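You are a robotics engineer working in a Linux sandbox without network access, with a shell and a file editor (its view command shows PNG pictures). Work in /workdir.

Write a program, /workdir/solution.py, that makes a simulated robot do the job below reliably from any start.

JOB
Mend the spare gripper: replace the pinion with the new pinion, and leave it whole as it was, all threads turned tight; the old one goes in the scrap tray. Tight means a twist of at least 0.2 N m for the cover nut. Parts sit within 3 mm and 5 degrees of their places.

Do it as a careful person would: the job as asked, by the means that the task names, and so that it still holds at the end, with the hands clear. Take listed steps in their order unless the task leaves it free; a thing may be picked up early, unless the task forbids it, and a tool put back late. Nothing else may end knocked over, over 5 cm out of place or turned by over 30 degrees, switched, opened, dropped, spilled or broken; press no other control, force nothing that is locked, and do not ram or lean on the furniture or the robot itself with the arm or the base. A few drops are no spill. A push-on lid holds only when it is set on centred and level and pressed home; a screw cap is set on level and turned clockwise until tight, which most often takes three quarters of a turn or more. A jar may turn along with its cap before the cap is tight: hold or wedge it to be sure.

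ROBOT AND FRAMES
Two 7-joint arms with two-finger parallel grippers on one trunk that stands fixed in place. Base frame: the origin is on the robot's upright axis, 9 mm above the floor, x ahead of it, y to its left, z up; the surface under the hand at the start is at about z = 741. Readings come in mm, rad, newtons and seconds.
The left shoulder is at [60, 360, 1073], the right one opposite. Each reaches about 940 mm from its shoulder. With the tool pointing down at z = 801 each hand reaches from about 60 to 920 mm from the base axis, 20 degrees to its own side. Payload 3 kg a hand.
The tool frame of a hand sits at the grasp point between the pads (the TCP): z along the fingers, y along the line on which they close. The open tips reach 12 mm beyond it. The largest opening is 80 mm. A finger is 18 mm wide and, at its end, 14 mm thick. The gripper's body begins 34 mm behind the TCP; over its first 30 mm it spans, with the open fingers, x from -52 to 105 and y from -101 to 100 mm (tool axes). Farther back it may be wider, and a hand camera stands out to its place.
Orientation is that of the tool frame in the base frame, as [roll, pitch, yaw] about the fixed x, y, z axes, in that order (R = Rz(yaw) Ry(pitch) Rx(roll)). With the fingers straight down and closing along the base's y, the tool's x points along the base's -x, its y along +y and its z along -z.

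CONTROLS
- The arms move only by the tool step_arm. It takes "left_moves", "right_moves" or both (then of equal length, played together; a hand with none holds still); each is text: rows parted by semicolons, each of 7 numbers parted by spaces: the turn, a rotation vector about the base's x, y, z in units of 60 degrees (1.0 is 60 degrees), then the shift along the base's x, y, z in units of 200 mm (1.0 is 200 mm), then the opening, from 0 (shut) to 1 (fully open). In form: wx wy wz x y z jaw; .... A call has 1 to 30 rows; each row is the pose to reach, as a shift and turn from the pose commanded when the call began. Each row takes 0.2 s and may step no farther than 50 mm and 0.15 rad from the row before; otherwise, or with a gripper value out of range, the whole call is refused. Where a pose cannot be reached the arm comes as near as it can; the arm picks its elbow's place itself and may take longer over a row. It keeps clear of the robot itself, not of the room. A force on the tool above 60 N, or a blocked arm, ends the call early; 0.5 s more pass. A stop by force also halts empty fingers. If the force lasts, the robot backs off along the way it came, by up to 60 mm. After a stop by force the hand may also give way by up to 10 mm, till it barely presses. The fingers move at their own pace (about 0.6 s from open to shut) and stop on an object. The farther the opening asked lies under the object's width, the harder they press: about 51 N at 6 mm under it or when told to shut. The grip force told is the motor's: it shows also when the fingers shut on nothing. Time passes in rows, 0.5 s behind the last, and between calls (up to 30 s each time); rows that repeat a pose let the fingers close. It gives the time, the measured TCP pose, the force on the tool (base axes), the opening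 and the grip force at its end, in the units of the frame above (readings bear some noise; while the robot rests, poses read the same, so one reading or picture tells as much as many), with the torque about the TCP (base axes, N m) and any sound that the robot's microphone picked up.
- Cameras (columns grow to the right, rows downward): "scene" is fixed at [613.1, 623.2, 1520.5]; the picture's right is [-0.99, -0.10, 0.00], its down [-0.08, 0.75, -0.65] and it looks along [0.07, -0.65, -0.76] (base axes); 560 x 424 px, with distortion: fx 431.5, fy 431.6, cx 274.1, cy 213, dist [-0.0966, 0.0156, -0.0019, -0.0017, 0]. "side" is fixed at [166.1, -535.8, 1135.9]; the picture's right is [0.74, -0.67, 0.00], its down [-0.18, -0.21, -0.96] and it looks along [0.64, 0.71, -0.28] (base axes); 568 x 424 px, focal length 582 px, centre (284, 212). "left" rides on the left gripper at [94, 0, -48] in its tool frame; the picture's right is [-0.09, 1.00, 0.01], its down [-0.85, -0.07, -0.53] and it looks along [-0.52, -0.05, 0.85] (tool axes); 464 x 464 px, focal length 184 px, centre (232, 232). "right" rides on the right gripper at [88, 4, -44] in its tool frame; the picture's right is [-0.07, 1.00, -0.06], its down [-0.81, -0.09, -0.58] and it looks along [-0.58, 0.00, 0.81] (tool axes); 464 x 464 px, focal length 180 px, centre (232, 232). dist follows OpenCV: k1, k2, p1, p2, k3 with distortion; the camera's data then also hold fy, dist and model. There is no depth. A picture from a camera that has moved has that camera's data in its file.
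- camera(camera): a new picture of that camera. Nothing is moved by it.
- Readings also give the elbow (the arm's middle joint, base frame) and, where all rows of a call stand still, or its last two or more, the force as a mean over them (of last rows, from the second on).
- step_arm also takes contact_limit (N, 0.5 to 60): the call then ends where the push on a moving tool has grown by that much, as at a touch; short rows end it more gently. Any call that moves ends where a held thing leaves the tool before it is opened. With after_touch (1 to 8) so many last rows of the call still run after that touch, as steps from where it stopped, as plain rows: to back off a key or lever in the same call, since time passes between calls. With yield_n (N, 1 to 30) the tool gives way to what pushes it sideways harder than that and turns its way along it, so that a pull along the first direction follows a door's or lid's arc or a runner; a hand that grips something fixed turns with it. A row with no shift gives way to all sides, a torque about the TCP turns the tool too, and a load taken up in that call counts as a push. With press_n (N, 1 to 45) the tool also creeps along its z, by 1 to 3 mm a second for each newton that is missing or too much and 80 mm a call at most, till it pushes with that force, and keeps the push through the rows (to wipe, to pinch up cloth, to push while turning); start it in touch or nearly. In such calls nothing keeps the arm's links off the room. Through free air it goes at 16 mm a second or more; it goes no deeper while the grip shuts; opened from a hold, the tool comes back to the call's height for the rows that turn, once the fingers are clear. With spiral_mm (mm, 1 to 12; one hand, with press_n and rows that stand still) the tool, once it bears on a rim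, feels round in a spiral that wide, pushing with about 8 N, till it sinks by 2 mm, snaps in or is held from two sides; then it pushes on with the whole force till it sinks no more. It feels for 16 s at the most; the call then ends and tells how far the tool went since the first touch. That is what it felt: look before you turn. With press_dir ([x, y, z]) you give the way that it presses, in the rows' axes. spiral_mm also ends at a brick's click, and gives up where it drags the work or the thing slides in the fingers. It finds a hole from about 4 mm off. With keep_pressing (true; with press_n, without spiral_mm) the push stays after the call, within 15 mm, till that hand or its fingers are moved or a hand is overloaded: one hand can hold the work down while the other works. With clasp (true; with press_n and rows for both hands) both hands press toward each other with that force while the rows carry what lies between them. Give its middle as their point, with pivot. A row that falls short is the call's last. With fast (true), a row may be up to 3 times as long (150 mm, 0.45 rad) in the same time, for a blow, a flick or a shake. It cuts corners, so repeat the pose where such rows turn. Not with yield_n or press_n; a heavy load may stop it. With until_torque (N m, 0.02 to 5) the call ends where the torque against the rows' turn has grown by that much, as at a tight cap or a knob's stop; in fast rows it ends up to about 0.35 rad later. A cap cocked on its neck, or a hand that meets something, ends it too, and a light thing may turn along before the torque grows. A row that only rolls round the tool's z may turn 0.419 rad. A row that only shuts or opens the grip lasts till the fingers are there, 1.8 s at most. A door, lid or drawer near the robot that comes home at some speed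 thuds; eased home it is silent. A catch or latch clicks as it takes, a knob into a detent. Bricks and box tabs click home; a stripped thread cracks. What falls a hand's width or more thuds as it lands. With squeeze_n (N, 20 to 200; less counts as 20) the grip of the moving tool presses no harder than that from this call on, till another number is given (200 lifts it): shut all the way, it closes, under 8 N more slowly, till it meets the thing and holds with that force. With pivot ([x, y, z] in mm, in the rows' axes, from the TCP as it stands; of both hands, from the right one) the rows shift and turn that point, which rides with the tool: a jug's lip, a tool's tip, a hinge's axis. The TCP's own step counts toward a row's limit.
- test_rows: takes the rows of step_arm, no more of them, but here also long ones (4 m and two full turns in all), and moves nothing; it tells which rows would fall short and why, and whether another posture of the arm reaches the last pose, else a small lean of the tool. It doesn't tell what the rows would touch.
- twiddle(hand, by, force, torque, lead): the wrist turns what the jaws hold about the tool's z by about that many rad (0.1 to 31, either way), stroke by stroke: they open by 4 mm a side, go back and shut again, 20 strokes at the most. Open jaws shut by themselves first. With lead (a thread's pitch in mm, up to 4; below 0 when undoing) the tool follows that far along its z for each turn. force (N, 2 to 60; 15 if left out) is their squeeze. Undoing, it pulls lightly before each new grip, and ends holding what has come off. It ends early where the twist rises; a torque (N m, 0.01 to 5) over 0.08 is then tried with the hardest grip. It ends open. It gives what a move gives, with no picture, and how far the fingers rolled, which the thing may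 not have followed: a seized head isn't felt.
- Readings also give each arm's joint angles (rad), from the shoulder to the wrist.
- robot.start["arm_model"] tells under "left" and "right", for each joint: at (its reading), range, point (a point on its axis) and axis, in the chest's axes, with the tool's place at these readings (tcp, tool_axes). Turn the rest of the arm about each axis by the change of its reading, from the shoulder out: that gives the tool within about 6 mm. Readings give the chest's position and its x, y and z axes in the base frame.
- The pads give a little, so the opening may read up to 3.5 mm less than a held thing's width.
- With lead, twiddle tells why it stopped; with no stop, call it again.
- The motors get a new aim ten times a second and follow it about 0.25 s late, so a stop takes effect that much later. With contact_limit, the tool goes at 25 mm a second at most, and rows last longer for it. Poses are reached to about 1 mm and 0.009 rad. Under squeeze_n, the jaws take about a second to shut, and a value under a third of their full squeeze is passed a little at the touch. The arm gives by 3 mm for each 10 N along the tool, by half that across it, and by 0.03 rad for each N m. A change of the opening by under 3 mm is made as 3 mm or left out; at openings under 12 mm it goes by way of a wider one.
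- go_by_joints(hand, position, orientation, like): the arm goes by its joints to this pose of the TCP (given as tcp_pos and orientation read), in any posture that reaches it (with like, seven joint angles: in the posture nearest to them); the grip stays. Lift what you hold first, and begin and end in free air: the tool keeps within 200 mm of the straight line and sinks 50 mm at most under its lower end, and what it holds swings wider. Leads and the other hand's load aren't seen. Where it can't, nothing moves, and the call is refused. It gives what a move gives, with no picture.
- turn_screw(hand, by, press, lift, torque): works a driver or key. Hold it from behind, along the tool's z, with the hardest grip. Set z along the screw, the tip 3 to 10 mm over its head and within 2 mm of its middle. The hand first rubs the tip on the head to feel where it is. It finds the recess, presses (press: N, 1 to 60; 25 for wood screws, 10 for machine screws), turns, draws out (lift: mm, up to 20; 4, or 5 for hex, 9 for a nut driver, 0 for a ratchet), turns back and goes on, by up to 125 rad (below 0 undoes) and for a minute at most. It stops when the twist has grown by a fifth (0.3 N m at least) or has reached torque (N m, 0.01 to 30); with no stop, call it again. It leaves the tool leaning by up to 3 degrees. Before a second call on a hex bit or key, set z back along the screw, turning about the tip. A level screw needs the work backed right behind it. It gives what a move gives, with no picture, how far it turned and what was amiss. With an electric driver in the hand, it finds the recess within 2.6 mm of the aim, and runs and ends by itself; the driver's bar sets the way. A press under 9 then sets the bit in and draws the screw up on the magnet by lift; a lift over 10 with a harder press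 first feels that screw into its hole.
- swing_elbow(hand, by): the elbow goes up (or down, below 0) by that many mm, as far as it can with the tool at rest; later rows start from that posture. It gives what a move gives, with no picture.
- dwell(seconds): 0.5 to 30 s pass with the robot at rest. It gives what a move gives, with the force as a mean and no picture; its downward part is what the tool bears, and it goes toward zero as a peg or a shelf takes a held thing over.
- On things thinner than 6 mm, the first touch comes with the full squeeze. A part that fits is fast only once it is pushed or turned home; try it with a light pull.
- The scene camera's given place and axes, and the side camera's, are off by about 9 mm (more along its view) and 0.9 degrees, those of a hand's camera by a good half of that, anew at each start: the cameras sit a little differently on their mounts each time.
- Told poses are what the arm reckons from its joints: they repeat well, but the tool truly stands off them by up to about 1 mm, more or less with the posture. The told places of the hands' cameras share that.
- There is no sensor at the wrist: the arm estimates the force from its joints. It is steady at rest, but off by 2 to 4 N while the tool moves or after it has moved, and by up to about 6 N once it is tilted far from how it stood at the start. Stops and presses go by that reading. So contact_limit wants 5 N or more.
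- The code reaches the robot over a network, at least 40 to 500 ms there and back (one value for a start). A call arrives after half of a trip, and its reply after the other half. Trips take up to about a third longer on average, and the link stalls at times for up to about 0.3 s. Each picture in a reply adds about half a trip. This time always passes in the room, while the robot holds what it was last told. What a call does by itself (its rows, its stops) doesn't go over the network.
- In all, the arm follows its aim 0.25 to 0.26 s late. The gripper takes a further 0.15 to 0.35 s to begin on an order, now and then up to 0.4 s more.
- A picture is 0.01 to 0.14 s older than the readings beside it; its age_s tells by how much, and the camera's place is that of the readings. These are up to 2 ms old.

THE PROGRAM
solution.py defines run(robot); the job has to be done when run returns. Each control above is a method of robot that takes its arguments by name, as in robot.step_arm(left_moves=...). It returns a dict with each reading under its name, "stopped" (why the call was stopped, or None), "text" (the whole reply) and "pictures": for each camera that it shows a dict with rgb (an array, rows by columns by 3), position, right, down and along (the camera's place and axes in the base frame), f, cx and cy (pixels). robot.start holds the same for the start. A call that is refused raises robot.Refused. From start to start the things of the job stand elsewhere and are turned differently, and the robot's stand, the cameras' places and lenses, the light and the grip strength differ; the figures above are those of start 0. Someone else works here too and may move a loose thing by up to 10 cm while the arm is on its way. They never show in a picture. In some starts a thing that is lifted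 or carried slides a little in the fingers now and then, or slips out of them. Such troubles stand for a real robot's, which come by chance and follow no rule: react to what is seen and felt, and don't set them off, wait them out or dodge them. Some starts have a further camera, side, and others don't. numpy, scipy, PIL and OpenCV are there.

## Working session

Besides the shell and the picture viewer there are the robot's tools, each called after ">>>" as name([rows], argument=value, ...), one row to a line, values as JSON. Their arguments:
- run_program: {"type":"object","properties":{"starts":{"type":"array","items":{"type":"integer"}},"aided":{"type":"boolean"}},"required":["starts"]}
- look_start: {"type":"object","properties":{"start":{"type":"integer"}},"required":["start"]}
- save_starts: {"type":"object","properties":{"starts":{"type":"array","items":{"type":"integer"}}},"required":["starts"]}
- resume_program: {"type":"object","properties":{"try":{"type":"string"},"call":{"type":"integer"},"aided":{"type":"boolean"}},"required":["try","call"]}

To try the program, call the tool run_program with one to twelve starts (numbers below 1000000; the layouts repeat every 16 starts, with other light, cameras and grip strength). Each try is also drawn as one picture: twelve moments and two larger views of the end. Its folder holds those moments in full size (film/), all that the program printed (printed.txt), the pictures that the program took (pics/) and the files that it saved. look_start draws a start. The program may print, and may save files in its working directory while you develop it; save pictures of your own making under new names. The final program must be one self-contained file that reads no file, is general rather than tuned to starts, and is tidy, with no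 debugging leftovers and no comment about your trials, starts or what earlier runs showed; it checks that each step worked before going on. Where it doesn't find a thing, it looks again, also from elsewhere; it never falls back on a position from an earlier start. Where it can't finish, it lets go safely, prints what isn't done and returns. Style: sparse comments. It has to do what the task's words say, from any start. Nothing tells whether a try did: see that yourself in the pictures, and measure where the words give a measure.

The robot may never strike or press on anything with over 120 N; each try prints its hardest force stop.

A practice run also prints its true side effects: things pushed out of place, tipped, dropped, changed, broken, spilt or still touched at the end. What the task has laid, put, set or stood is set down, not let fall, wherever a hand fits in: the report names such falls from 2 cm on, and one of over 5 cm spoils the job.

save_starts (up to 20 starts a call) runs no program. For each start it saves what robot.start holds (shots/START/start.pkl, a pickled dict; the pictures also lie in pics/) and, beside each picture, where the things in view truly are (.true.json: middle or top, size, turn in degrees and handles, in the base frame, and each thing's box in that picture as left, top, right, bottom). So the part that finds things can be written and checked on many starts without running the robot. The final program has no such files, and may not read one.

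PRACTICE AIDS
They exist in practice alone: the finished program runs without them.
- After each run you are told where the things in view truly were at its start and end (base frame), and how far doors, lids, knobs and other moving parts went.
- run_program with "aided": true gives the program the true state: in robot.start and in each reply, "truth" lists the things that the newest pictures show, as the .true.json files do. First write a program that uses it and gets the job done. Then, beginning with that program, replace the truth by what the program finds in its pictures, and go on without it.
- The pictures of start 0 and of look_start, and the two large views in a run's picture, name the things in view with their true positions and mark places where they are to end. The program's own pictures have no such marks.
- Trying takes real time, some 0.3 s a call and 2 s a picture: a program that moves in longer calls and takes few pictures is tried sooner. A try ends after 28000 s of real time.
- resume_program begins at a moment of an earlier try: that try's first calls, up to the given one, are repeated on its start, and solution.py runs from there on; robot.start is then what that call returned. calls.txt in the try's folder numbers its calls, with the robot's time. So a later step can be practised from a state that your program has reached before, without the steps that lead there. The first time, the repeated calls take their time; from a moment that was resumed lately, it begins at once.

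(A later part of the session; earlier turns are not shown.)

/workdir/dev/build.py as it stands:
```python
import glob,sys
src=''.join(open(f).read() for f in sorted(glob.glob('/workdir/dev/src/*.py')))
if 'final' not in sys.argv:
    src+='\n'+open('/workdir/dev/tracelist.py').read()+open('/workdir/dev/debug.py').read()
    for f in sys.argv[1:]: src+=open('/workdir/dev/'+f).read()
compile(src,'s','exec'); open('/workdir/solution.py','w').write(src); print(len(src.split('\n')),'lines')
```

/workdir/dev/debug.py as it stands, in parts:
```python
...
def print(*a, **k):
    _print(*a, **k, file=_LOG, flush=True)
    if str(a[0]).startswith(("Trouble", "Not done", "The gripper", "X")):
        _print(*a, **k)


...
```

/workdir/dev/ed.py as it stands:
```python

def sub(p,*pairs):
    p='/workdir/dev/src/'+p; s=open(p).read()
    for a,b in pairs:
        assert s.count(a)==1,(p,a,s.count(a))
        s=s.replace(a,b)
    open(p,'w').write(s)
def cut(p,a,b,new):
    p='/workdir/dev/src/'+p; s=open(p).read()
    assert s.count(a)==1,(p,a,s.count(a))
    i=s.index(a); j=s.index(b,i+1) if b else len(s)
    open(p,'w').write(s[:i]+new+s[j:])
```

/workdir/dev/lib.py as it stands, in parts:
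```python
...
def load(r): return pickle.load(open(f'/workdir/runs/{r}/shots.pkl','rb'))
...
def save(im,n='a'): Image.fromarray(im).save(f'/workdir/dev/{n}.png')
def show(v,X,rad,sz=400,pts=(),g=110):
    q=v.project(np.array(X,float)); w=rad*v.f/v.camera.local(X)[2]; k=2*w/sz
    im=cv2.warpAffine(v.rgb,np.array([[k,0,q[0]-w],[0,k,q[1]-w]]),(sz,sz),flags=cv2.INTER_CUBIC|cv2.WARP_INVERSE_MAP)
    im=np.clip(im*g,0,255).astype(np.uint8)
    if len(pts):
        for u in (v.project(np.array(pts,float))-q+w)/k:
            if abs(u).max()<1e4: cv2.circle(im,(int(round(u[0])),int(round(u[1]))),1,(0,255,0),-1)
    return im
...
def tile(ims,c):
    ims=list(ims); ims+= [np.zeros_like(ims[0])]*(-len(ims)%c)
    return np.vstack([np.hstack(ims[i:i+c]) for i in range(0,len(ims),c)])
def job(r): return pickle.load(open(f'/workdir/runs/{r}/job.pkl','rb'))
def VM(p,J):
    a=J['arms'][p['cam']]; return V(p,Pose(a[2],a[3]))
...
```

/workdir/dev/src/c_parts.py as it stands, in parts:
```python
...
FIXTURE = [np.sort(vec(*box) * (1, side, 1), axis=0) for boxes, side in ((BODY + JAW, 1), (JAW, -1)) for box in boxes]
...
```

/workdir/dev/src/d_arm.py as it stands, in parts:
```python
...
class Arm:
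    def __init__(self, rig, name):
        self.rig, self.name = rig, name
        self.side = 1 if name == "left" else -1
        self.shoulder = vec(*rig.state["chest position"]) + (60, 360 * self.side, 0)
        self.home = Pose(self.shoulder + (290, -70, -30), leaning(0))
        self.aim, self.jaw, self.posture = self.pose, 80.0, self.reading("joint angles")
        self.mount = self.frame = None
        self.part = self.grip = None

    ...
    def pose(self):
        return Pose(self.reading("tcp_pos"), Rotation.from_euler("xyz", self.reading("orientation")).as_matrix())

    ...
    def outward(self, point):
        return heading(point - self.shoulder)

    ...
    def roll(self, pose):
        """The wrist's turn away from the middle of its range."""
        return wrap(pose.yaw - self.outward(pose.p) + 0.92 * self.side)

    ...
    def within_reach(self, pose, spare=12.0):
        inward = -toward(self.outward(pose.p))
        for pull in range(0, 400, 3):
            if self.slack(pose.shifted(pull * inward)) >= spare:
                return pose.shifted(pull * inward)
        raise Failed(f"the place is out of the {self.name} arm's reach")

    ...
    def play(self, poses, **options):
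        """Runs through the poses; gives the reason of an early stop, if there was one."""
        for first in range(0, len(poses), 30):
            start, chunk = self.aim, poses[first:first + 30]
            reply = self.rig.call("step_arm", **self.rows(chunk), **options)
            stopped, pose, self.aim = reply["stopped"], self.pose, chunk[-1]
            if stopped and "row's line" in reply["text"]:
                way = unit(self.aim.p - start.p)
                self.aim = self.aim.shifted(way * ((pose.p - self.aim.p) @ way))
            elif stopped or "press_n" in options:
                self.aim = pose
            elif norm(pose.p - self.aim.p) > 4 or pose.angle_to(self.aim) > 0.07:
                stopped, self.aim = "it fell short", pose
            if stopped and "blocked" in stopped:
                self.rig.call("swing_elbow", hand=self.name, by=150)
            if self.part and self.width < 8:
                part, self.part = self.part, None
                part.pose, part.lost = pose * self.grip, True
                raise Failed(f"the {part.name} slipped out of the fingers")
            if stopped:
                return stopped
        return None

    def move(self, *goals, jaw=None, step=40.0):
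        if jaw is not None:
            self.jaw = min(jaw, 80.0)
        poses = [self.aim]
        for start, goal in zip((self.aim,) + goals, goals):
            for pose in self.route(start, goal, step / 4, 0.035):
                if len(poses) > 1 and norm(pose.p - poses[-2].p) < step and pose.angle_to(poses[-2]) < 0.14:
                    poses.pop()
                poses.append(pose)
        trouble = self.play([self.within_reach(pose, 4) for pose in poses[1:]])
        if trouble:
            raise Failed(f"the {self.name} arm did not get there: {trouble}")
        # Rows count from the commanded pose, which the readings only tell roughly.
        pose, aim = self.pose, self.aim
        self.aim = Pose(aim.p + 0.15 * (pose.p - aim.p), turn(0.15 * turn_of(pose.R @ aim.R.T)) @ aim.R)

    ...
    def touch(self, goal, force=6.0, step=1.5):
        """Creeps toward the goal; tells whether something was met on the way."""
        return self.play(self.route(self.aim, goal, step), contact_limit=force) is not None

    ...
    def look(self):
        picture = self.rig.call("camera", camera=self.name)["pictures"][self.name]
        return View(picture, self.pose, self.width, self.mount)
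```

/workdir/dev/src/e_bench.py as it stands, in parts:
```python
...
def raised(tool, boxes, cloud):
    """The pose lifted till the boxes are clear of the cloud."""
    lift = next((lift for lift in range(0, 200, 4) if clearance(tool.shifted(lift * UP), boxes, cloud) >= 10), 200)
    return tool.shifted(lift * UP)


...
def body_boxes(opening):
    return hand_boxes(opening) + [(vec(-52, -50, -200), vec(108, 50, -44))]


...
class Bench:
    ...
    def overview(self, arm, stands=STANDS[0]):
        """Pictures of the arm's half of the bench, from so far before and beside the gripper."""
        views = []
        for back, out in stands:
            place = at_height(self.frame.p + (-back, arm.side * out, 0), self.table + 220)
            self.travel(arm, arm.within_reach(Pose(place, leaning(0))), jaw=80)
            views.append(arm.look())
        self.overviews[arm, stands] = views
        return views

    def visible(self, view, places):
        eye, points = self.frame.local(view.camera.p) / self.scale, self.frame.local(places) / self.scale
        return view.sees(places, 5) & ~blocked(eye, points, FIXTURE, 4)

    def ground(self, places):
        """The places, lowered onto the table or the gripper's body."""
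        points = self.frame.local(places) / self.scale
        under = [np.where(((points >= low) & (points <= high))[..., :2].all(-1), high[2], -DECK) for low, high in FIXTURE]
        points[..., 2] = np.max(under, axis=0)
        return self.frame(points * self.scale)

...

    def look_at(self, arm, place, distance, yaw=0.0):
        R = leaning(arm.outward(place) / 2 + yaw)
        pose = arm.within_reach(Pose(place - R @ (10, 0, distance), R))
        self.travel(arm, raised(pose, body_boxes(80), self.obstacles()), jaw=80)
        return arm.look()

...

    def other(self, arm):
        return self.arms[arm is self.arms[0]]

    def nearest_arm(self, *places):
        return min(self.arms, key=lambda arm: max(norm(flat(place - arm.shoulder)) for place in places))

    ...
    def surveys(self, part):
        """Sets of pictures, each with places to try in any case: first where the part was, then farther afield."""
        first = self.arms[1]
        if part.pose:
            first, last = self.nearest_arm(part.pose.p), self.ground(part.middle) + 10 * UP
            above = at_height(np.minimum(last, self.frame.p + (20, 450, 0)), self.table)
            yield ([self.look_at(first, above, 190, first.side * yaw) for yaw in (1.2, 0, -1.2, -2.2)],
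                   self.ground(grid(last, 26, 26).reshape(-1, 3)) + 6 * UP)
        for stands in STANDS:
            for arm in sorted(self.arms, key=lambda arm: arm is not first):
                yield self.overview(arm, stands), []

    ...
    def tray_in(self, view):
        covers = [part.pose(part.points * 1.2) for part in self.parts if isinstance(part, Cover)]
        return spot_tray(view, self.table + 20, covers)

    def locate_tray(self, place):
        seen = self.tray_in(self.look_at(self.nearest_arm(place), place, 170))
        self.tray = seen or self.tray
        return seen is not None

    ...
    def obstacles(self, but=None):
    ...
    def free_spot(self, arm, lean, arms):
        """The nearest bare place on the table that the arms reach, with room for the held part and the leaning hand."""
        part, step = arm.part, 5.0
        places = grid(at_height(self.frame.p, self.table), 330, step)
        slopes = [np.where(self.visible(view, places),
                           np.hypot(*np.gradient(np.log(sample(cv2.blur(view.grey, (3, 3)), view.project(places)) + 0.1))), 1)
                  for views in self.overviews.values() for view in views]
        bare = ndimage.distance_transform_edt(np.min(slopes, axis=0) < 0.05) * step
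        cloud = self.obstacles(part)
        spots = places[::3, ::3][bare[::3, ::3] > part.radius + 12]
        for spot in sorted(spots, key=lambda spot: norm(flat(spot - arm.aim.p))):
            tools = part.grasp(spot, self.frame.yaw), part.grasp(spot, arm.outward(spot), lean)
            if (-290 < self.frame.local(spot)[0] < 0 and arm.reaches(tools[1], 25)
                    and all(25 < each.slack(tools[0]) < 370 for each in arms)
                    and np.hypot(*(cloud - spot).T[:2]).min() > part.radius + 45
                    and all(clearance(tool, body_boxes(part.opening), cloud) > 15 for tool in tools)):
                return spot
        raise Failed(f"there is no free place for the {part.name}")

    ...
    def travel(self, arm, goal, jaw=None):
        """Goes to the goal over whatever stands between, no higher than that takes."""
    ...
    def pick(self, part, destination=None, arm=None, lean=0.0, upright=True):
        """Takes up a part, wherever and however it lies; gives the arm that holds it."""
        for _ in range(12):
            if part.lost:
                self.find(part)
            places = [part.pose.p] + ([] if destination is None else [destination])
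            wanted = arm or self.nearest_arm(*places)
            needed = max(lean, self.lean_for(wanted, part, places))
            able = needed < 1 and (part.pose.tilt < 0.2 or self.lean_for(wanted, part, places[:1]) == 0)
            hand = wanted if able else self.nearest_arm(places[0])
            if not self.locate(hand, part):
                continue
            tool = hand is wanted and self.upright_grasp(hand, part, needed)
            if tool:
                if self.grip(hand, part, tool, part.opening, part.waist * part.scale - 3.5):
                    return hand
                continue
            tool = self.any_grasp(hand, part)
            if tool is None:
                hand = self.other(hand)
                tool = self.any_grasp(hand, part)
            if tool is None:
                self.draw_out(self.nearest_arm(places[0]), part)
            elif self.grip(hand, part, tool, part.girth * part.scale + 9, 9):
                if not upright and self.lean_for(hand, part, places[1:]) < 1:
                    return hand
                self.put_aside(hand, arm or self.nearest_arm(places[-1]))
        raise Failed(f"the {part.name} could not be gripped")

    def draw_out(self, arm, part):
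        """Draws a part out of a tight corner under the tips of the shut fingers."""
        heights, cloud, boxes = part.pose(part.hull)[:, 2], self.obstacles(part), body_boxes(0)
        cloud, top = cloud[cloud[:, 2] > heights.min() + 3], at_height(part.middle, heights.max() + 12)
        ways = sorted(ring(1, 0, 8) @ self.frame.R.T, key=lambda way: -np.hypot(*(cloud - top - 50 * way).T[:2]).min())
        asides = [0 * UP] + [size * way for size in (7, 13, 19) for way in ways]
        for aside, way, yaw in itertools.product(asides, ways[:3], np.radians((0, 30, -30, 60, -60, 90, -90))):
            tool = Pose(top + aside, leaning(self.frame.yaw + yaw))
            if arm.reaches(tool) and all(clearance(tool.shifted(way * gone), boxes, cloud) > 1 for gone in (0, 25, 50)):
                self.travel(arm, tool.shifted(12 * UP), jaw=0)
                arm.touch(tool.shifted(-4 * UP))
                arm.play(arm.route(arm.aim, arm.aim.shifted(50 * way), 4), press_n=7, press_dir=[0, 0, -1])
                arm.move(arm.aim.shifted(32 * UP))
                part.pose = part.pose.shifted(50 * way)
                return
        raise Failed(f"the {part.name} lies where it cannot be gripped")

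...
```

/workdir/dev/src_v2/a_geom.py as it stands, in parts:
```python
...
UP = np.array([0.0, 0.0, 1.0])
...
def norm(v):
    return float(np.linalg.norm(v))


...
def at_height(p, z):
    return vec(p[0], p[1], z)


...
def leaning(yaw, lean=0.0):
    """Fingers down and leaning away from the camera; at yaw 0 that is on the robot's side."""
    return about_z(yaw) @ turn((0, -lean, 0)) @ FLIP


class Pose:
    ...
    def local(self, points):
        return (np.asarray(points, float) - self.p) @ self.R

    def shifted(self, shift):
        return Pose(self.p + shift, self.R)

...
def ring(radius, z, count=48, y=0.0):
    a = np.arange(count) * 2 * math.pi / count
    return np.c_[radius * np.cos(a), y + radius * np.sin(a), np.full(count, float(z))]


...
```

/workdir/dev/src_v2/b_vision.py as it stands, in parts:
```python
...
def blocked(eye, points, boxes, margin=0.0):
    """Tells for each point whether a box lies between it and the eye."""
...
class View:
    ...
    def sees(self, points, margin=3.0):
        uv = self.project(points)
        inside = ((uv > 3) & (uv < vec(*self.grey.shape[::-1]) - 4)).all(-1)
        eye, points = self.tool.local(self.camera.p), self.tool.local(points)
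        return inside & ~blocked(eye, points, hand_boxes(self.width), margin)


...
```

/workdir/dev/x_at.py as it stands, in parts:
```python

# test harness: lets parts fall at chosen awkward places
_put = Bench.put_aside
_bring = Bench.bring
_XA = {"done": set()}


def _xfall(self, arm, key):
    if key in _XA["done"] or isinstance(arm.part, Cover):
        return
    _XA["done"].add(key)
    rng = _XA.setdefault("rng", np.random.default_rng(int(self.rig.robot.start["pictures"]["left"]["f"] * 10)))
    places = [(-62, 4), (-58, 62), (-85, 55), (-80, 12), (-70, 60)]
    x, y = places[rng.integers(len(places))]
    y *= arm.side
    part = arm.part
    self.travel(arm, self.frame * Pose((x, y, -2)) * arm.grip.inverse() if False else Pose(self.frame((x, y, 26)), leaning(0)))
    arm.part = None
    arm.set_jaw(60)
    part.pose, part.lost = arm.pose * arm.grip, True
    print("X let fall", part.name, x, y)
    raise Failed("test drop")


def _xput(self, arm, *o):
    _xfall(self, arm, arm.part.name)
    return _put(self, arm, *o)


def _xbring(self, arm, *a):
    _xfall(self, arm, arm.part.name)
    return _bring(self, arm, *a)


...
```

```bash
cd /workdir/dev; cat > e1.py <<'E'
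from ed import *
sub('d_arm.py',
('''        self.mount = self.frame = None
''','''        self.eye = self.pose.local(rig.state["pictures"][name]["position"])
        self.mount = self.frame = None
'''),
('> 4 or pose.angle_to','> 7 or pose.angle_to'),
('''        self.aim = Pose(aim.p + 0.15 * (pose.p - aim.p),''','''        trust = 0.15 if norm(pose.p - aim.p) < 2.2 else 0.8
        self.aim = Pose(aim.p + trust * (pose.p - aim.p),'''))
cut('e_bench.py','    def visible','    def ground','''    def hidden(self, eye, places, margin=0.0):
        return blocked(self.frame.local(eye) / self.scale, self.frame.local(places) / self.scale, FIXTURE, margin)

    def visible(self, view, places):
        return view.sees(places, 5) & ~self.hidden(view.camera.p, places, 3)

''')
cut('e_bench.py','    def look_at','    def other','''    def viewpoint(self, arm, place, distance, yaw=0.0):
        R = leaning(arm.outward(place) / 2 + arm.side * yaw)
        return raised(arm.within_reach(Pose(place - R @ (10, 0, distance), R)), body_boxes(80), self.obstacles())

    def look_from(self, arm, pose):
        self.travel(arm, pose, jaw=80)
        return arm.look()

    def look_round(self, arm, place):
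        """Close pictures of a place from the three sides that show it best; from higher up near the leaflet."""
        distance = 72 + np.clip(place[0] - self.frame.p[0] - 50, 0, 45)
        poses = [self.viewpoint(arm, place, distance, yaw) for yaw in (1.1, 0, -1.1, -2.1, -3, 0.55, -0.55, -1.6, -2.55)]
        poses.sort(key=lambda pose: self.hidden(pose(arm.eye), place + ring(11, 7, 11)).sum() // 3)
        return [self.look_from(arm, pose) for pose in sorted(poses[:3], key=lambda pose: -arm.side * arm.roll(pose))]

''')
sub('e_bench.py',
('''        views = []
        for back, out in stands:
            place = at_height(self.frame.p + (-back, arm.side * out, 0), self.table + 220)
            self.travel(arm, arm.within_reach(Pose(place, leaning(0))), jaw=80)
            views.append(arm.look())
''','''        places = [at_height(self.frame.p + (-back, arm.side * out, 0), self.table + 220) for back, out in stands]
        views = [self.look_from(arm, arm.within_reach(Pose(place, leaning(0)))) for place in places]
'''),
('''[self.look_at(first, above, 190, first.side * yaw) for yaw in (1.2, 0, -1.2, -2.2)]''','''[self.look_from(first, self.viewpoint(first, above, 190, yaw)) for yaw in (1.1, 0, -1.1, -2.2)]'''),
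('''        seen = self.tray_in(self.look_at(self.nearest_arm(place), place, 170))
''','''        arm = self.nearest_arm(place)
        seen = self.tray_in(self.look_from(arm, self.viewpoint(arm, place, 170)))
'''),
('''            if (-290 < self.frame.local(spot)[0] < 0 and arm''','''            ahead, beside, _ = self.frame.local(spot)
            if (-290 < ahead < 0 and abs(beside) > 120 and arm'''),
('''        asides = [0 * UP] + [size * way for size in (7, 13, 19) for way in ways]
''','''        asides = sorted(itertools.product((0, 7, -7, 14, -14), (0, 8, -8, 15, -15, 21, -21), [0]), key=norm)[:-4]
'''),
('''            tool = Pose(top + aside, leaning(self.frame.yaw + yaw))
''','''            tool = Pose(top, leaning(self.frame.yaw + yaw)) * Pose(aside)
'''))
E
python e1.py; python build.py x_at.py
```

```text
1626 lines
```

>>> run_program(starts=[3,4,9,5,6,7,8,10], aided=true)

```text
start 3: the program ran to its end; ended at 1896 s after 775 calls; force stops 0; side effects: none; picture: runs/026_start3/film.png
truly, at the start (base frame, mm): new pinion middle [842.0, -313.0, 765.0], turned 180.0 degrees; gear cover middle [697.0, -84.0, 828.0], turned -90.0 degrees; cover nut middle [697.0, -29.0, 833.0], turned 106.0 degrees; cover nut middle [696.0, -139.0, 831.0], turned -90.0 degrees; scrap tray inside top [680.0, 144.0, 757.0], turned -54.0 degrees; scrap tray middle [680.0, 144.0, 766.0], turned -54.0 degrees
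truly, at the end (base frame, mm): new pinion middle [842.0, -313.0, 765.0], turned 180.0 degrees; gear cover middle [697.0, -85.0, 828.0], turned -90.0 degrees; cover nut middle [639.0, -143.0, 765.0], turned -7.0 degrees; cover nut middle [592.0, -295.0, 762.0], turned -166.0 degrees; scrap tray inside top [680.0, 144.0, 757.0], turned -54.0 degrees
X let fall right cover nut -58 -62
Trouble: test drop
X let fall left cover nut -58 -62
Trouble: test drop
Trouble: the left cover nut could not be gripped
Trouble: the right arm did not get there: it fell short
Trouble: the right arm did not get there: it fell short
Trouble: the right arm did not get there: it fell short
Not done: take off the left cover nut, take off the cover, scrap the old pinion, fit the new pinion

start 4: the program ran to its end; ended at 957 s after 424 calls; force stops 0; side effects: none; picture: runs/026_start4/film.png
truly, at the start (base frame, mm): new pinion middle [742.0, -132.0, 760.0], turned -56.0 degrees; gear cover middle [657.0, 19.0, 819.0], turned -88.0 degrees; cover nut middle [655.0, 71.0, 823.0], turned -88.0 degrees; cover nut middle [658.0, -33.0, 825.0], turned -141.0 degrees; scrap tray inside top [572.0, 173.0, 753.0], turned -73.0 degrees; scrap tray middle [572.0, 173.0, 762.0], turned -73.0 degrees; gripper leaflet middle [887.0, 143.0, 888.0], turned -76.0 degrees
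truly, at the end (base frame, mm): 
X let fall right cover nut -58 -62
Trouble: test drop
Trouble: the right cover nut slipped out of the fingers
X let fall left cover nut -85 55
Trouble: test drop
Trouble: the left cover nut lies where it cannot be gripped
Trouble: the left cover nut lies where it cannot be gripped
Trouble: the left cover nut lies where it cannot be gripped
Trouble: the left cover nut lies where it cannot be gripped
Not done: take off the left cover nut, take off the cover, scrap the old pinion, fit the new pinion

start 9: the program ran to its end; ended at 1312 s after 567 calls; force stops 0; side effects: none; picture: runs/026_start9/film.png
truly, at the start (base frame, mm): new pinion middle [657.0, -96.0, 768.0], turned 23.0 degrees; gear cover middle [801.0, 112.0, 830.0], turned -83.0 degrees; cover nut middle [795.0, 166.0, 833.0], turned -83.0 degrees; cover nut middle [807.0, 59.0, 833.0], turned -83.0 degrees; scrap tray inside top [825.0, 404.0, 760.0], turned -128.0 degrees
truly, at the end (base frame, mm): new pinion middle [801.0, 112.0, 816.0], turned 96.0 degrees; gear cover middle [636.0, 262.0, 768.0], turned -83.0 degrees; cover nut middle [620.0, -38.0, 765.0], turned 56.0 degrees; cover nut middle [665.0, 441.0, 765.0], turned 109.0 degrees; pinion middle [827.0, 404.0, 772.0], turned -83.0 degrees; scrap tray inside top [825.0, 404.0, 760.0], turned -128.0 degrees
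X let fall right cover nut -70 60
Trouble: test drop
X let fall left cover nut -62 4
Trouble: test drop
X let fall new pinion -62 4
Trouble: test drop
The gripper is mended.

start 5: the program ran to its end; ended at 927 s after 414 calls; force stops 0; side effects: none; picture: runs/026_start5/film.png
truly, at the start (base frame, mm): new pinion middle [723.0, -248.0, 759.0], turned 107.0 degrees; gear cover middle [687.0, -81.0, 814.0], turned -97.0 degrees; cover nut middle [692.0, -33.0, 818.0], turned -179.0 degrees; cover nut middle [681.0, -130.0, 818.0], turned -83.0 degrees; scrap tray inside top [617.0, 168.0, 752.0], turned -82.0 degrees; scrap tray middle [617.0, 168.0, 761.0], turned -82.0 degrees
truly, at the end (base frame, mm): new pinion middle [687.0, -81.0, 802.0], turned 23.0 degrees; gear cover middle [657.0, -291.0, 758.0], turned -97.0 degrees; cover nut middle [522.0, 69.0, 756.0], turned 23.0 degrees; cover nut middle [522.0, -186.0, 756.0], turned -14.0 degrees; pinion middle [617.0, 168.0, 763.0], turned -96.0 degrees; scrap tray inside top [617.0, 168.0, 752.0], turned -82.0 degrees; scrap tray middle [617.0, 168.0, 761.0], turned -82.0 degrees
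X let fall right cover nut -80 -12
Trouble: test drop
X let fall left cover nut -62 -4
Trouble: test drop
X let fall new pinion -62 -4
Trouble: test drop
The gripper is mended.

start 6: the program ran to its end; ended at 2231 s after 939 calls; force stops 0; side effects: none; picture: runs/026_start6/film.png
truly, at the start (base frame, mm): new pinion middle [775.0, -233.0, 763.0], turned 4.0 degrees; gear cover middle [672.0, -35.0, 824.0], turned -94.0 degrees; cover nut middle [676.0, 18.0, 829.0], turned -60.0 degrees; cover nut middle [668.0, -89.0, 829.0], turned 119.0 degrees; scrap tray inside top [748.0, 178.0, 755.0], turned -107.0 degrees; scrap tray middle [748.0, 178.0, 765.0], turned -107.0 degrees; gripper leaflet middle [942.0, -88.0, 882.0], turned -95.0 degrees
truly, at the end (base frame, mm): new pinion middle [575.0, -52.0, 766.0], turned -177.0 degrees; gear cover middle [508.0, -185.0, 763.0], turned -94.0 degrees; cover nut middle [583.0, 145.0, 760.0], turned 0.0 degrees; cover nut middle [478.0, 100.0, 760.0], turned -41.0 degrees; pinion middle [749.0, 178.0, 767.0], turned -94.0 degrees; scrap tray inside top [748.0, 178.0, 755.0], turned -107.0 degrees
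X let fall right cover nut -80 -12
Trouble: test drop
X let fall left cover nut -58 62
Trouble: test drop
X let fall new pinion -80 -12
Trouble: test drop
Trouble: the new pinion is stuck
Trouble in backing off: the right arm did not get there: it fell short
Trouble: the new pinion is not to be found
Trouble: the new pinion is not to be found
Trouble: the new pinion is not to be found
Not done: fit the new pinion

start 7: the program ran to its end; ended at 1075 s after 469 calls; force stops 0; side effects: none; picture: runs/026_start7/film.png
truly, at the start (base frame, mm): new pinion middle [531.0, -232.0, 753.0], turned -109.0 degrees; gear cover middle [728.0, -81.0, 810.0], turned -96.0 degrees; cover nut middle [733.0, -31.0, 814.0], turned -96.0 degrees; cover nut middle [722.0, -132.0, 815.0], turned -77.0 degrees; scrap tray inside top [757.0, 117.0, 745.0], turned -84.0 degrees; scrap tray middle [757.0, 117.0, 754.0], turned -84.0 degrees
truly, at the end (base frame, mm): new pinion middle [728.0, -82.0, 798.0], turned -156.0 degrees; gear cover middle [593.0, 84.0, 752.0], turned -96.0 degrees; cover nut middle [548.0, -187.0, 750.0], turned -92.0 degrees; cover nut middle [582.0, -261.0, 750.0], turned -144.0 degrees; pinion middle [759.0, 116.0, 756.0], turned -86.0 degrees; scrap tray inside top [757.0, 117.0, 745.0], turned -84.0 degrees
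X let fall right cover nut -85 -55
Trouble: test drop
X let fall left cover nut -58 -62
Trouble: test drop
X let fall new pinion -58 -62
Trouble: test drop
The gripper is mended.

start 8: the program ran to its end; ended at 1112 s after 519 calls; force stops 0; side effects: none; picture: runs/026_start8/film.png
truly, at the start (base frame, mm): new pinion middle [609.0, -225.0, 759.0], turned 150.0 degrees; gear cover middle [697.0, -25.0, 817.0], turned -84.0 degrees; cover nut middle [692.0, 26.0, 821.0], turned -84.0 degrees; cover nut middle [702.0, -76.0, 821.0], turned -84.0 degrees; scrap tray inside top [613.0, 269.0, 751.0], turned -65.0 degrees; scrap tray middle [613.0, 269.0, 761.0], turned -65.0 degrees; gripper leaflet middle [918.0, -134.0, 886.0], turned -96.0 degrees
truly, at the end (base frame, mm): new pinion middle [697.0, -25.0, 804.0], turned -115.0 degrees; gear cover middle [427.0, 66.0, 758.0], turned -84.0 degrees; cover nut middle [549.0, 141.0, 756.0], turned 81.0 degrees; cover nut middle [547.0, -174.0, 756.0], turned -99.0 degrees; pinion middle [614.0, 271.0, 763.0], turned -84.0 degrees; scrap tray inside top [613.0, 271.0, 751.0], turned -64.0 degrees; scrap tray middle [613.0, 271.0, 761.0], turned -64.0 degrees
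X let fall right cover nut -80 -12
Trouble: test drop
X let fall left cover nut -70 60
Trouble: test drop
Trouble: the cover slipped out of the fingers
X let fall new pinion -85 -55
Trouble: test drop
The gripper is mended.

start 10: the program ran to its end; ended at 1132 s after 472 calls; force stops 0; side effects: none; picture: runs/026_start10/film.png
truly, at the start (base frame, mm): new pinion middle [754.0, -375.0, 767.0], turned 178.0 degrees; gear cover middle [753.0, -95.0, 828.0], turned -92.0 degrees; cover nut middle [754.0, -41.0, 832.0], turned -92.0 degrees; cover nut middle [751.0, -149.0, 832.0], turned -92.0 degrees; scrap tray inside top [859.0, 134.0, 759.0], turned -69.0 degrees; scrap tray middle [859.0, 134.0, 769.0], turned -69.0 degrees
truly, at the end (base frame, mm): new pinion middle [753.0, -95.0, 815.0], turned -122.0 degrees; gear cover middle [602.0, 70.0, 766.0], turned -91.0 degrees; cover nut middle [558.0, -289.0, 764.0], turned -141.0 degrees; cover nut middle [588.0, -214.0, 764.0], turned 172.0 degrees; pinion middle [861.0, 134.0, 771.0], turned -102.0 degrees; scrap tray inside top [859.0, 134.0, 759.0], turned -69.0 degrees
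X let fall right cover nut -80 -12
Trouble: test drop
X let fall left cover nut -58 -62
Trouble: test drop
X let fall new pinion -62 -4
Trouble: test drop
Trouble: the new pinion slipped out of the fingers
The gripper is mended.
```

```bash
cd /workdir; cut -c1-230 runs/026_start3/log.txt | sed -n '/X let fall left/,$p' | grep -vE "< match|any_grasp.*None|upright_grasp.*None|locate.*True" | sed -n '1,28p;/could not be gripped$/,+28p'; echo; cut -c1-230 runs/026_start6/log.txt | sed -n '/X let fall new/,$p' | grep -vE "any_grasp.*None|upright_grasp.*None" | sed -n '20,85p'
```

```text
X let fall left cover nut -58 -62
 246   ! remove_nut Failed('test drop')
Trouble: test drop
 246  > make_safe  t=546
 250  > remove_nut 1 t=552
 250   > find left cover nut t=552
 252      TRUE V38 cover nut [639, -143, 765] y-7 t48; cover nut [592, -295, 762] y-166 t0
 258    < sightings left cover nut, [V38, V39, V40, V41], arr = [[ 640.  -142.3  763.5]]
 264   < sits left cover nut, P([697.7 -28.4 822.8] [ 0.   0.  -0.5]), 8.80 = False
 264   > pick left cover nut t=594
 270    > draw_out right, left cover nut t=603
 282    < locate right, left cover nut = False
 282    > find left cover nut t=628
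 290     < sightings left cover nut, [V51, V52, V53, V54], arr = [[ 639.9 -142.1  764.8]]
 302    > draw_out right, left cover nut t=688
 314    > draw_out right, left cover nut t=714
 325    < locate right, left cover nut = False
 325    > find left cover nut t=737
 333     < sightings left cover nut, [V67, V68, V69, V70], arr = [[ 640.1 -142.5  764.9]]
 345    > draw_out right, left cover nut t=795
 357    < locate right, left cover nut = False
 357    > find left cover nut t=820
 365     < sightings left cover nut, [V80, V81, V82, V83], arr = [[ 640.4 -142.3  764.5]]
 377    > draw_out right, left cover nut t=878
 389    < locate right, left cover nut = False
 389    > find left cover nut t=903
 397     < sightings left cover nut, [V93, V94, V95, V96], arr = [[ 640.2 -142.4  764.4]]
 409    > draw_out right, left cover nut t=962
Trouble: the left cover nut could not be gripped
 446  > make_safe  t=1063
 450  > remove_nut 1 t=1069
 450   < sits left cover nut, P([697.7 -28.4 822.8] [ 0.   0.  -0.5]), 8.80 = False
 450   > pick left cover nut t=1069
 452       TRUE V116 gear cover [697, -85, 828] y-90 t0
 456    < locate right, left cover nut = False
 456    > find left cover nut t=1078
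 464     < sightings left cover nut, [V119, V120, V121, V122], arr = [[ 640.1 -141.8  763.7]]
 476    > draw_out right, left cover nut t=1136
 488    < locate right, left cover nut = False
 488    > find left cover nut t=1161
 496     < sightings left cover nut, [V132, V133, V134, V135], arr = [[ 640.1 -142.3  764.2]]
 508    > draw_out right, left cover nut t=1219
 520    < locate right, left cover nut = False
 520    > find left cover nut t=1244
 528     < sightings left cover nut, [V145, V146, V147, V148], arr = [[ 640.4 -142.6  764.3]]
 540    > draw_out right, left cover nut t=1304
 552    < locate right, left cover nut = False
 552    > find left cover nut t=1329
 560     < sightings left cover nut, [V158, V159, V160, V161], arr = [[ 639.9 -142.5  764.3]]
 572    > draw_out right, left cover nut t=1389
 584    < locate right, left cover nut = False
 584    > find left cover nut t=1414
 592     < sightings left cover nut, [V171, V172, V173, V174], arr = [[ 640.3 -142.   763.5]]
 604    > draw_out right, left cover nut t=1473
 609     ! draw_out Failed('the right arm did not get there: it fell short')
 609    ! pick Failed('the right arm did not get there: it fell short')
 609   ! remove_nut Failed('the right arm did not get there: it fell short')

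 349     < match  = [P([ 847.2 -214.   776.6] [-33.1  18.9 -72.5]), 0.23]
 349     < match  = [P([566.8 -83.2 800.9] [-41.   74.9  41.8]), 0.10]
 349     < match  = [P([572.5 -53.3 753.3] [-84.1 -59.  170.9]), 0.11]
 349     < match  = [P([575.    5.6 772.2] [ 55.   32.4 152.5]), 0.11]
 349     < match  = [P([603.6 -62.  800.6] [ 82.6  36.6 175.3]), 0.13]
 349     < match  = [P([604.5 -56.4 771.2] [54.1 24.1  6.2]), 0.31]
 349     < match  = [P([599.6 -31.  739.4] [ -13.9   22.9 -135.2]), 0.12]
 349     < match  = [P([616.  -64.3 788.9] [39.  46.5 42.5]), 0.15]
 349     < match  = [P([604.2 -56.3 771.6] [ 53.6 -24.5  40.1]), 0.26]
 349     < match  = [P([634.3 -35.2 758.2] [ 32.3 -55.  135.3]), 0.13]
 349    < sightings new pinion, [V66, V67, V68, V69], arr = [[601.6 -47.1 764.2], [ 910.3 -247.   753. ], [ 840.1 -212.9  767.3]]
 355     < match  = [P([603.6 -57.6 774.6] [ 46.3 -26.2  42.1]), 0.28]
 355    < locate right, new pinion, [601.6 -47.1 764.2] = True
 355   < sits new pinion, P([672.2 -35.4 799.2] [ 0.   0.  -4.3]) = False
 355   > pick new pinion, [672.2 -35.3 812.7] t=761
 361     < match  = [P([604.1 -57.2 773.5] [ 34.7  42.2 -22.2]), 0.34]
 361    < locate right, new pinion = True
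 361    > draw_out right, new pinion t=773
 363       ~ right {'contact_limit': 6.0} stopped in row 11 (right hand): touch [601.5, -48.0, 798.8] F [-0.2, 0.0, 0.9] T [-0.15, 0.02, 0.06] w 0.0
 367       TRUE V76 new pinion [591, -50, 766] y172 t127
 371     < match  = [P([566.3 -33.1 773.5] [78.3 23.4 10.2]), 0.09]
 371    < locate right, new pinion = False
 371    > find new pinion t=797
 379      < match  = [P([775.2  52.6 740.7] [ 7.4  3.6 20.6]), 0.17]
 379      < match  = [P([497.2  75.2 742.2] [ 14.4 -13.5 -79.4]), 0.11]
 379      < match  = [P([ 756.1 -138.   741.9] [ 6.8  4.8 40.4]), 0.13]
 379      < match  = [P([ 913.2 -241.8  767.9] [  -1.9  -20.3 -175. ]), 0.26]
 379      < match  = [P([605.  116.2 747.6] [  45.8   22.9 -144.3]), 0.11]
 379      < match  = [P([925.5 -66.3 762.8] [-53.5  65.7  22.8]), 0.21]
 379      < match  = [P([592.9 -58.8 769.8] [-58.  -19.7 176.5]), 0.26]
 379      < match  = [P([646.8  56.4 757.7] [ 7.6 55.   6.3]), 0.16]
 379      < match  = [P([ 910.7 -240.9  769. ] [10.2 20.4 26.8]), 0.29]
 379      < match  = [P([877.2  40.2 754.1] [-44.1  -5.2 -13.5]), 0.16]
 379      < match  = [P([690.2 123.1 764.4] [-24.5  23.2  -6.9]), 0.08]
 379      < match  = [P([712.9 -46.2 805.6] [48.1 -8.9 92.6]), 0.20]
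 379      < match  = [P([578.4   1.1 806.2] [  57.2  -37.  -164.2]), 0.12]
 379      < match  = [P([540.8 -76.  750.7] [-69.1 -38.6  39.6]), 0.01]
 379      < match  = [P([524.1 -41.  763.3] [-69.5 -11.9  60. ]), 0.01]
 379      < match  = [P([515.2 -16.3 755.2] [74.5 28.  83.2]), 0.01]
 379      < match  = [P([569.1 -77.6 757. ] [ 67.   27.1 161.4]), 0.06]
 379      < match  = [P([570.6 -53.3 760.1] [-86.6  29.2  -2.3]), 0.08]
 379      < match  = [P([563.5 -50.8 755.8] [ 73.2  67.5 167.6]), 0.05]
 379      < match  = [P([566.9 -83.4 799.3] [-10.5 -74.6 -84.7]), 0.10]
 379      < match  = [P([593.2 -58.6 769.4] [ -55.1   32.  -151.2]), 0.24]
 379      < match  = [P([590.7 -24.9 743.6] [-37.1 -25.3 148.5]), 0.12]
 379     < sightings new pinion, [V79, V80, V81, V82], arr = [[ 906.2 -240.8  758.2], [591.4 -48.8 764. ], [927.7 -55.2 765.6]]
 381        TRUE V83 gripper leaflet [947, -91, 882] y-94 t0
 385        TRUE V85 gripper leaflet [951, -90, 882] y-93 t0
 385      < match  = [P([ 889.2 -236.8  756.3] [39.5 47.6 45.3]), 0.11]
 385     < locate right, new pinion, [ 906.2 -240.8  758.2] = False
 391      < match  = [P([592.4 -59.4 773.1] [ -48.    29.2 -150.1]), 0.34]
 391     < locate right, new pinion, [591.4 -48.8 764. ] = True
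 397     < match  = [P([592.1 -59.3 773. ] [ 49.7 -28.9  28.1]), 0.37]
 397    < locate right, new pinion = True
 397    > draw_out right, new pinion t=879
 399       ~ right {'contact_limit': 6.0} stopped in row 11 (right hand): touch [595.5, -43.5, 799.4] F [-0.1, 0.7, 2.4] T [0.02, 0.0, -0.11] w 0.0
 403       TRUE V92 new pinion [594, -49, 766] y173 t126
 407     < match  = [P([561.3 -54.5 775.3] [ -64.1   14.4 -127.8]), 0.04]
 407    < locate right, new pinion = False
 407    > find new pinion t=903
 415      < match  = [P([777.3  50.1 741.2] [ -0.2  -2.5 -16.5]), 0.20]
 415      < match  = [P([497.2  75.4 742. ] [ 15.4 -13.  -79.8]), 0.11]
 415      < match  = [P([ 759.9 -155.7  767.8] [-63.7 -71.6 179.7]), 0.13]
 415      < match  = [P([604.9 116.6 746.6] [  45.7   -9.  -111.4]), 0.11]
 415      < match  = [P([597.9 -56.9 770.7] [49.8 34.1 -3.1]), 0.28]
 415      < match  = [P([647.6  56.5 756.2] [-32.3  47.3 -43.2]), 0.18]
```

```bash
cd /workdir; cut -c1-230 runs/026_start6/log.txt | grep -vE "any_grasp.*None|upright_grasp.*None" | grep -B12 -A62 -m1 "is stuck" | grep -v " 0\.[01][0-9]\]$"; cd dev; python - <<'E'
from lib import *
for r,a,b in (('026_start3',270,276),('026_start3',302,308),('026_start3',604,612)):
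    P=np.load(f'/workdir/runs/{r}/path.npy');F=Pose(*job(r)['frame'])
    o=17
    for p in P[(P[:,0]>=a)&(P[:,0]<=b)]: print(r,int(p[0]),F.local(p[o:o+3]),p[o+3:o+6])
    print()
ims=[]
for r,idx,X in (('026_start3',(45,46,47),(639,-143,765)),('026_start6',(89,90,91),(594,-49,766)),('026_start4',(-1,-2,-3),(572,65,757))):
    S=load(r);J=job(r)
    ims+=[show(VM(S[i],J),X,50,400) for i in idx]
save(tile(ims,3))
E
```

```text
 446      < match  = [P([571.9 -56.  772.9] [ -37.7   46.1 -162.7]), 0.30]
 446      < match  = [P([572.3 -55.8 772.9] [-56.3  -2.2 155.8]), 0.21]
 446     < sightings new pinion, [V108, V109, V110, V111], arr = [[576.1 -47.2 766.5], [ 854.4 -218.   767.2]]
 452      < match  = [P([572.5 -56.5 773.4] [-48.4  25.2 173.9]), 0.35]
 452     < locate right, new pinion, [576.1 -47.2 766.5] = True
 458     < match  = [P([572.1 -56.5 773.1] [ 53.6  -0.3 -26.6]), 0.34]
 458    < locate right, new pinion = True
 459       ~ right {} every row is in reach None F None T None w None
 459    < any_grasp right, new pinion = P([573.7 -52.  773.5] [  0.    8.8 163.2])
 463     ! grip Failed('the new pinion is stuck')
 463    ! pick Failed('the new pinion is stuck')
 463   ! fit Failed('the new pinion is stuck')
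Trouble: the new pinion is stuck
 463  > make_safe  t=1080
Trouble in backing off: the right arm did not get there: it fell short
 465  > fit new pinion, -13.50, 30 t=1083
 465   < sits new pinion, P([672.2 -35.4 799.2] [ 0.   0.  -4.3]) = False
 465   > pick new pinion, [672.2 -35.3 812.7] t=1083
 468       TRUE V118 new pinion [575, -52, 766] y-177 t127
 472     < match  = [P([572.8 -61.1 771.9] [-51.4 -28.2 147.6]), 0.24]
 472    < locate right, new pinion = False
 472    > find new pinion t=1098
 480      < match  = [P([646.4  56.  757.8] [60.  -3.7 87.4]), 0.23]
 480      < match  = [P([ 860.1 -218.1  777.1] [-30.   17.7 -69.7]), 0.24]
 480      < match  = [P([572.9 -60.7 769.6] [-51.3 -33.3 148. ]), 0.28]
 480     < sightings new pinion, [V121, V122, V123, V124], arr = [[574.4 -50.8 763.5], [ 853.6 -217.2  767.5], [656.5  55.1 763.6]]
 486      < match  = [P([572.8 -61.1 772.9] [ 32.3  46.6 -61.6]), 0.25]
 486     < locate right, new pinion, [574.4 -50.8 763.5] = False
 493     < locate right, new pinion, [ 853.6 -217.2  767.5] = False
 501     < locate left, new pinion, [656.5  55.1 763.6] = False
 511      < match  = [P([ 670.  -107.7  818.3] [-87.5  54.7  -8.7]), 0.24]
 511      < match  = [P([ 847.9 -292.4  774.4] [-89.9 -41.6 172.4]), 0.20]
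 511      < match  = [P([717.  -48.3 803.7] [ -17.3  -43.3 -157.1]), 0.20]
 511      < match  = [P([ 888.8 -219.   787.7] [23.3 -0.9 88.9]), 0.23]
 511      < match  = [P([889.6  29.3 765.6] [ -41.1  -34.  -161.2]), 0.22]
 511     < sightings new pinion, [V134, V135, V136, V137], [] = [[672.2 -96.2 818.6], [ 884.2 -218.7  776.9], [896.7  23.7 772.9]]
 517     < locate right, new pinion, [672.2 -96.2 818.6] = False
 523      < match  = [P([ 875.8 -222.1  791.2] [32.6 47.9 37.7]), 0.24]
 523     < locate right, new pinion, [ 884.2 -218.7  776.9] = False
 531     < locate left, new pinion, [896.7  23.7 772.9] = False
 539      < match  = [P([778.3  60.3 739.5] [  5.7 -13.8  54.8]), 0.22]
 539      < match  = [P([571.1 -59.3 773.8] [  -3.9   52.1 -109.7]), 0.32]
026_start3 271 [-62.97 -51.96  37.28] [ 3.14  0.   -0.86]
026_start3 272 [-63.68 -71.47 -11.12] [ 3.14  0.   -2.1 ]
026_start3 273 [-63.39 -70.57 -26.82] [ 3.14  0.   -2.1 ]
026_start3 274 [ -96.77 -103.59  -51.02] [-3.14  0.01 -2.1 ]
026_start3 275 [ -98.85 -106.51  -23.82] [ 3.14  0.   -2.1 ]
026_start3 276 [ -99.65 -106.42   21.28] [-3.14  0.   -2.1 ]

026_start3 303 [-62.67 -51.86  37.28] [ 3.14  0.01 -0.86]
026_start3 304 [-63.98 -71.67 -12.22] [-3.14  0.   -2.11]
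026_start3 305 [-63.49 -71.17 -27.62] [-3.14  0.   -2.1 ]
026_start3 306 [ -98.65 -106.51  -51.22] [-3.14  0.   -2.1 ]
026_start3 307 [ -99.15 -106.41  -19.82] [-3.14  0.   -2.1 ]
026_start3 308 [ -98.74 -106.71   19.48] [-3.14  0.   -2.1 ]

026_start3 605 [-62.98 -51.26  37.58] [ 3.14 -0.   -0.86]
026_start3 606 [-63.08 -71.46 -11.22] [-3.14 -0.   -2.1 ]
026_start3 607 [-63.48 -71.47 -27.12] [ 3.14 -0.   -2.1 ]
026_start3 608 [ -96.38 -102.99  -51.22] [-3.14  0.01 -2.1 ]
026_start3 609 [ -99.14 -107.01  -24.82] [-3.14 -0.   -2.1 ]
026_start3 610 [ -99.24 -107.01  -23.92] [-3.14 -0.   -2.1 ]
026_start3 611 [ -99.14 -106.71    7.78] [-3.14 -0.   -2.1 ]
026_start3 612 [ -99.24 -107.11  116.78] [-3.14  0.   -2.1 ]
```

View /workdir/dev/a.png

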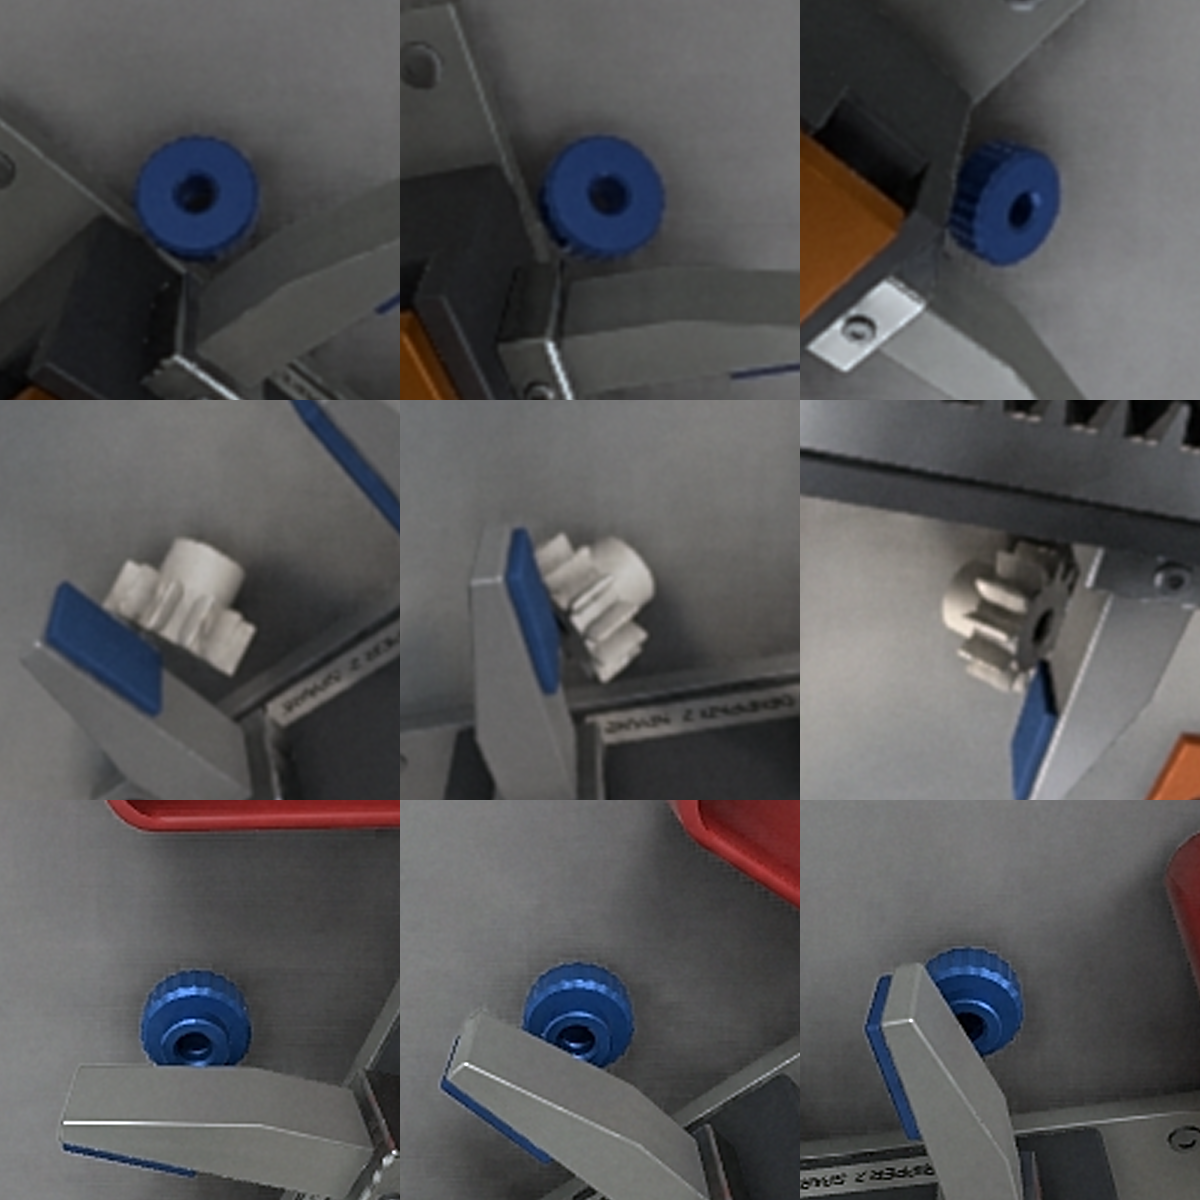

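```bash
cd /workdir/dev; cat > e1.py <<'E'
from ed import *
sub('e_bench.py',
('for _ in range(12):','for attempt in range(12):'),
('self.draw_out(self.nearest_arm(places[0]), part)','self.draw_out(self.nearest_arm(places[0]), part, attempt)'),
('def draw_out(self, arm, part):','def draw_out(self, arm, part, attempt):'),
('''        for aside, way, yaw in itertools.product(asides, ways[:3], np.radians((0, 30, -30, 60, -60, 90, -90))):
''','''        yaws = np.radians(sorted(range(-90, 91, 15), key=abs))
        for aside, way, yaw in itertools.product(asides, np.roll(ways[:3], -attempt, axis=0), yaws):
'''),
('arm.touch(tool.shifted(-4 * UP))','arm.touch(tool.shifted(-14 * UP))'))
E
python e1.py; python build.py
```

```text
1590 lines
```

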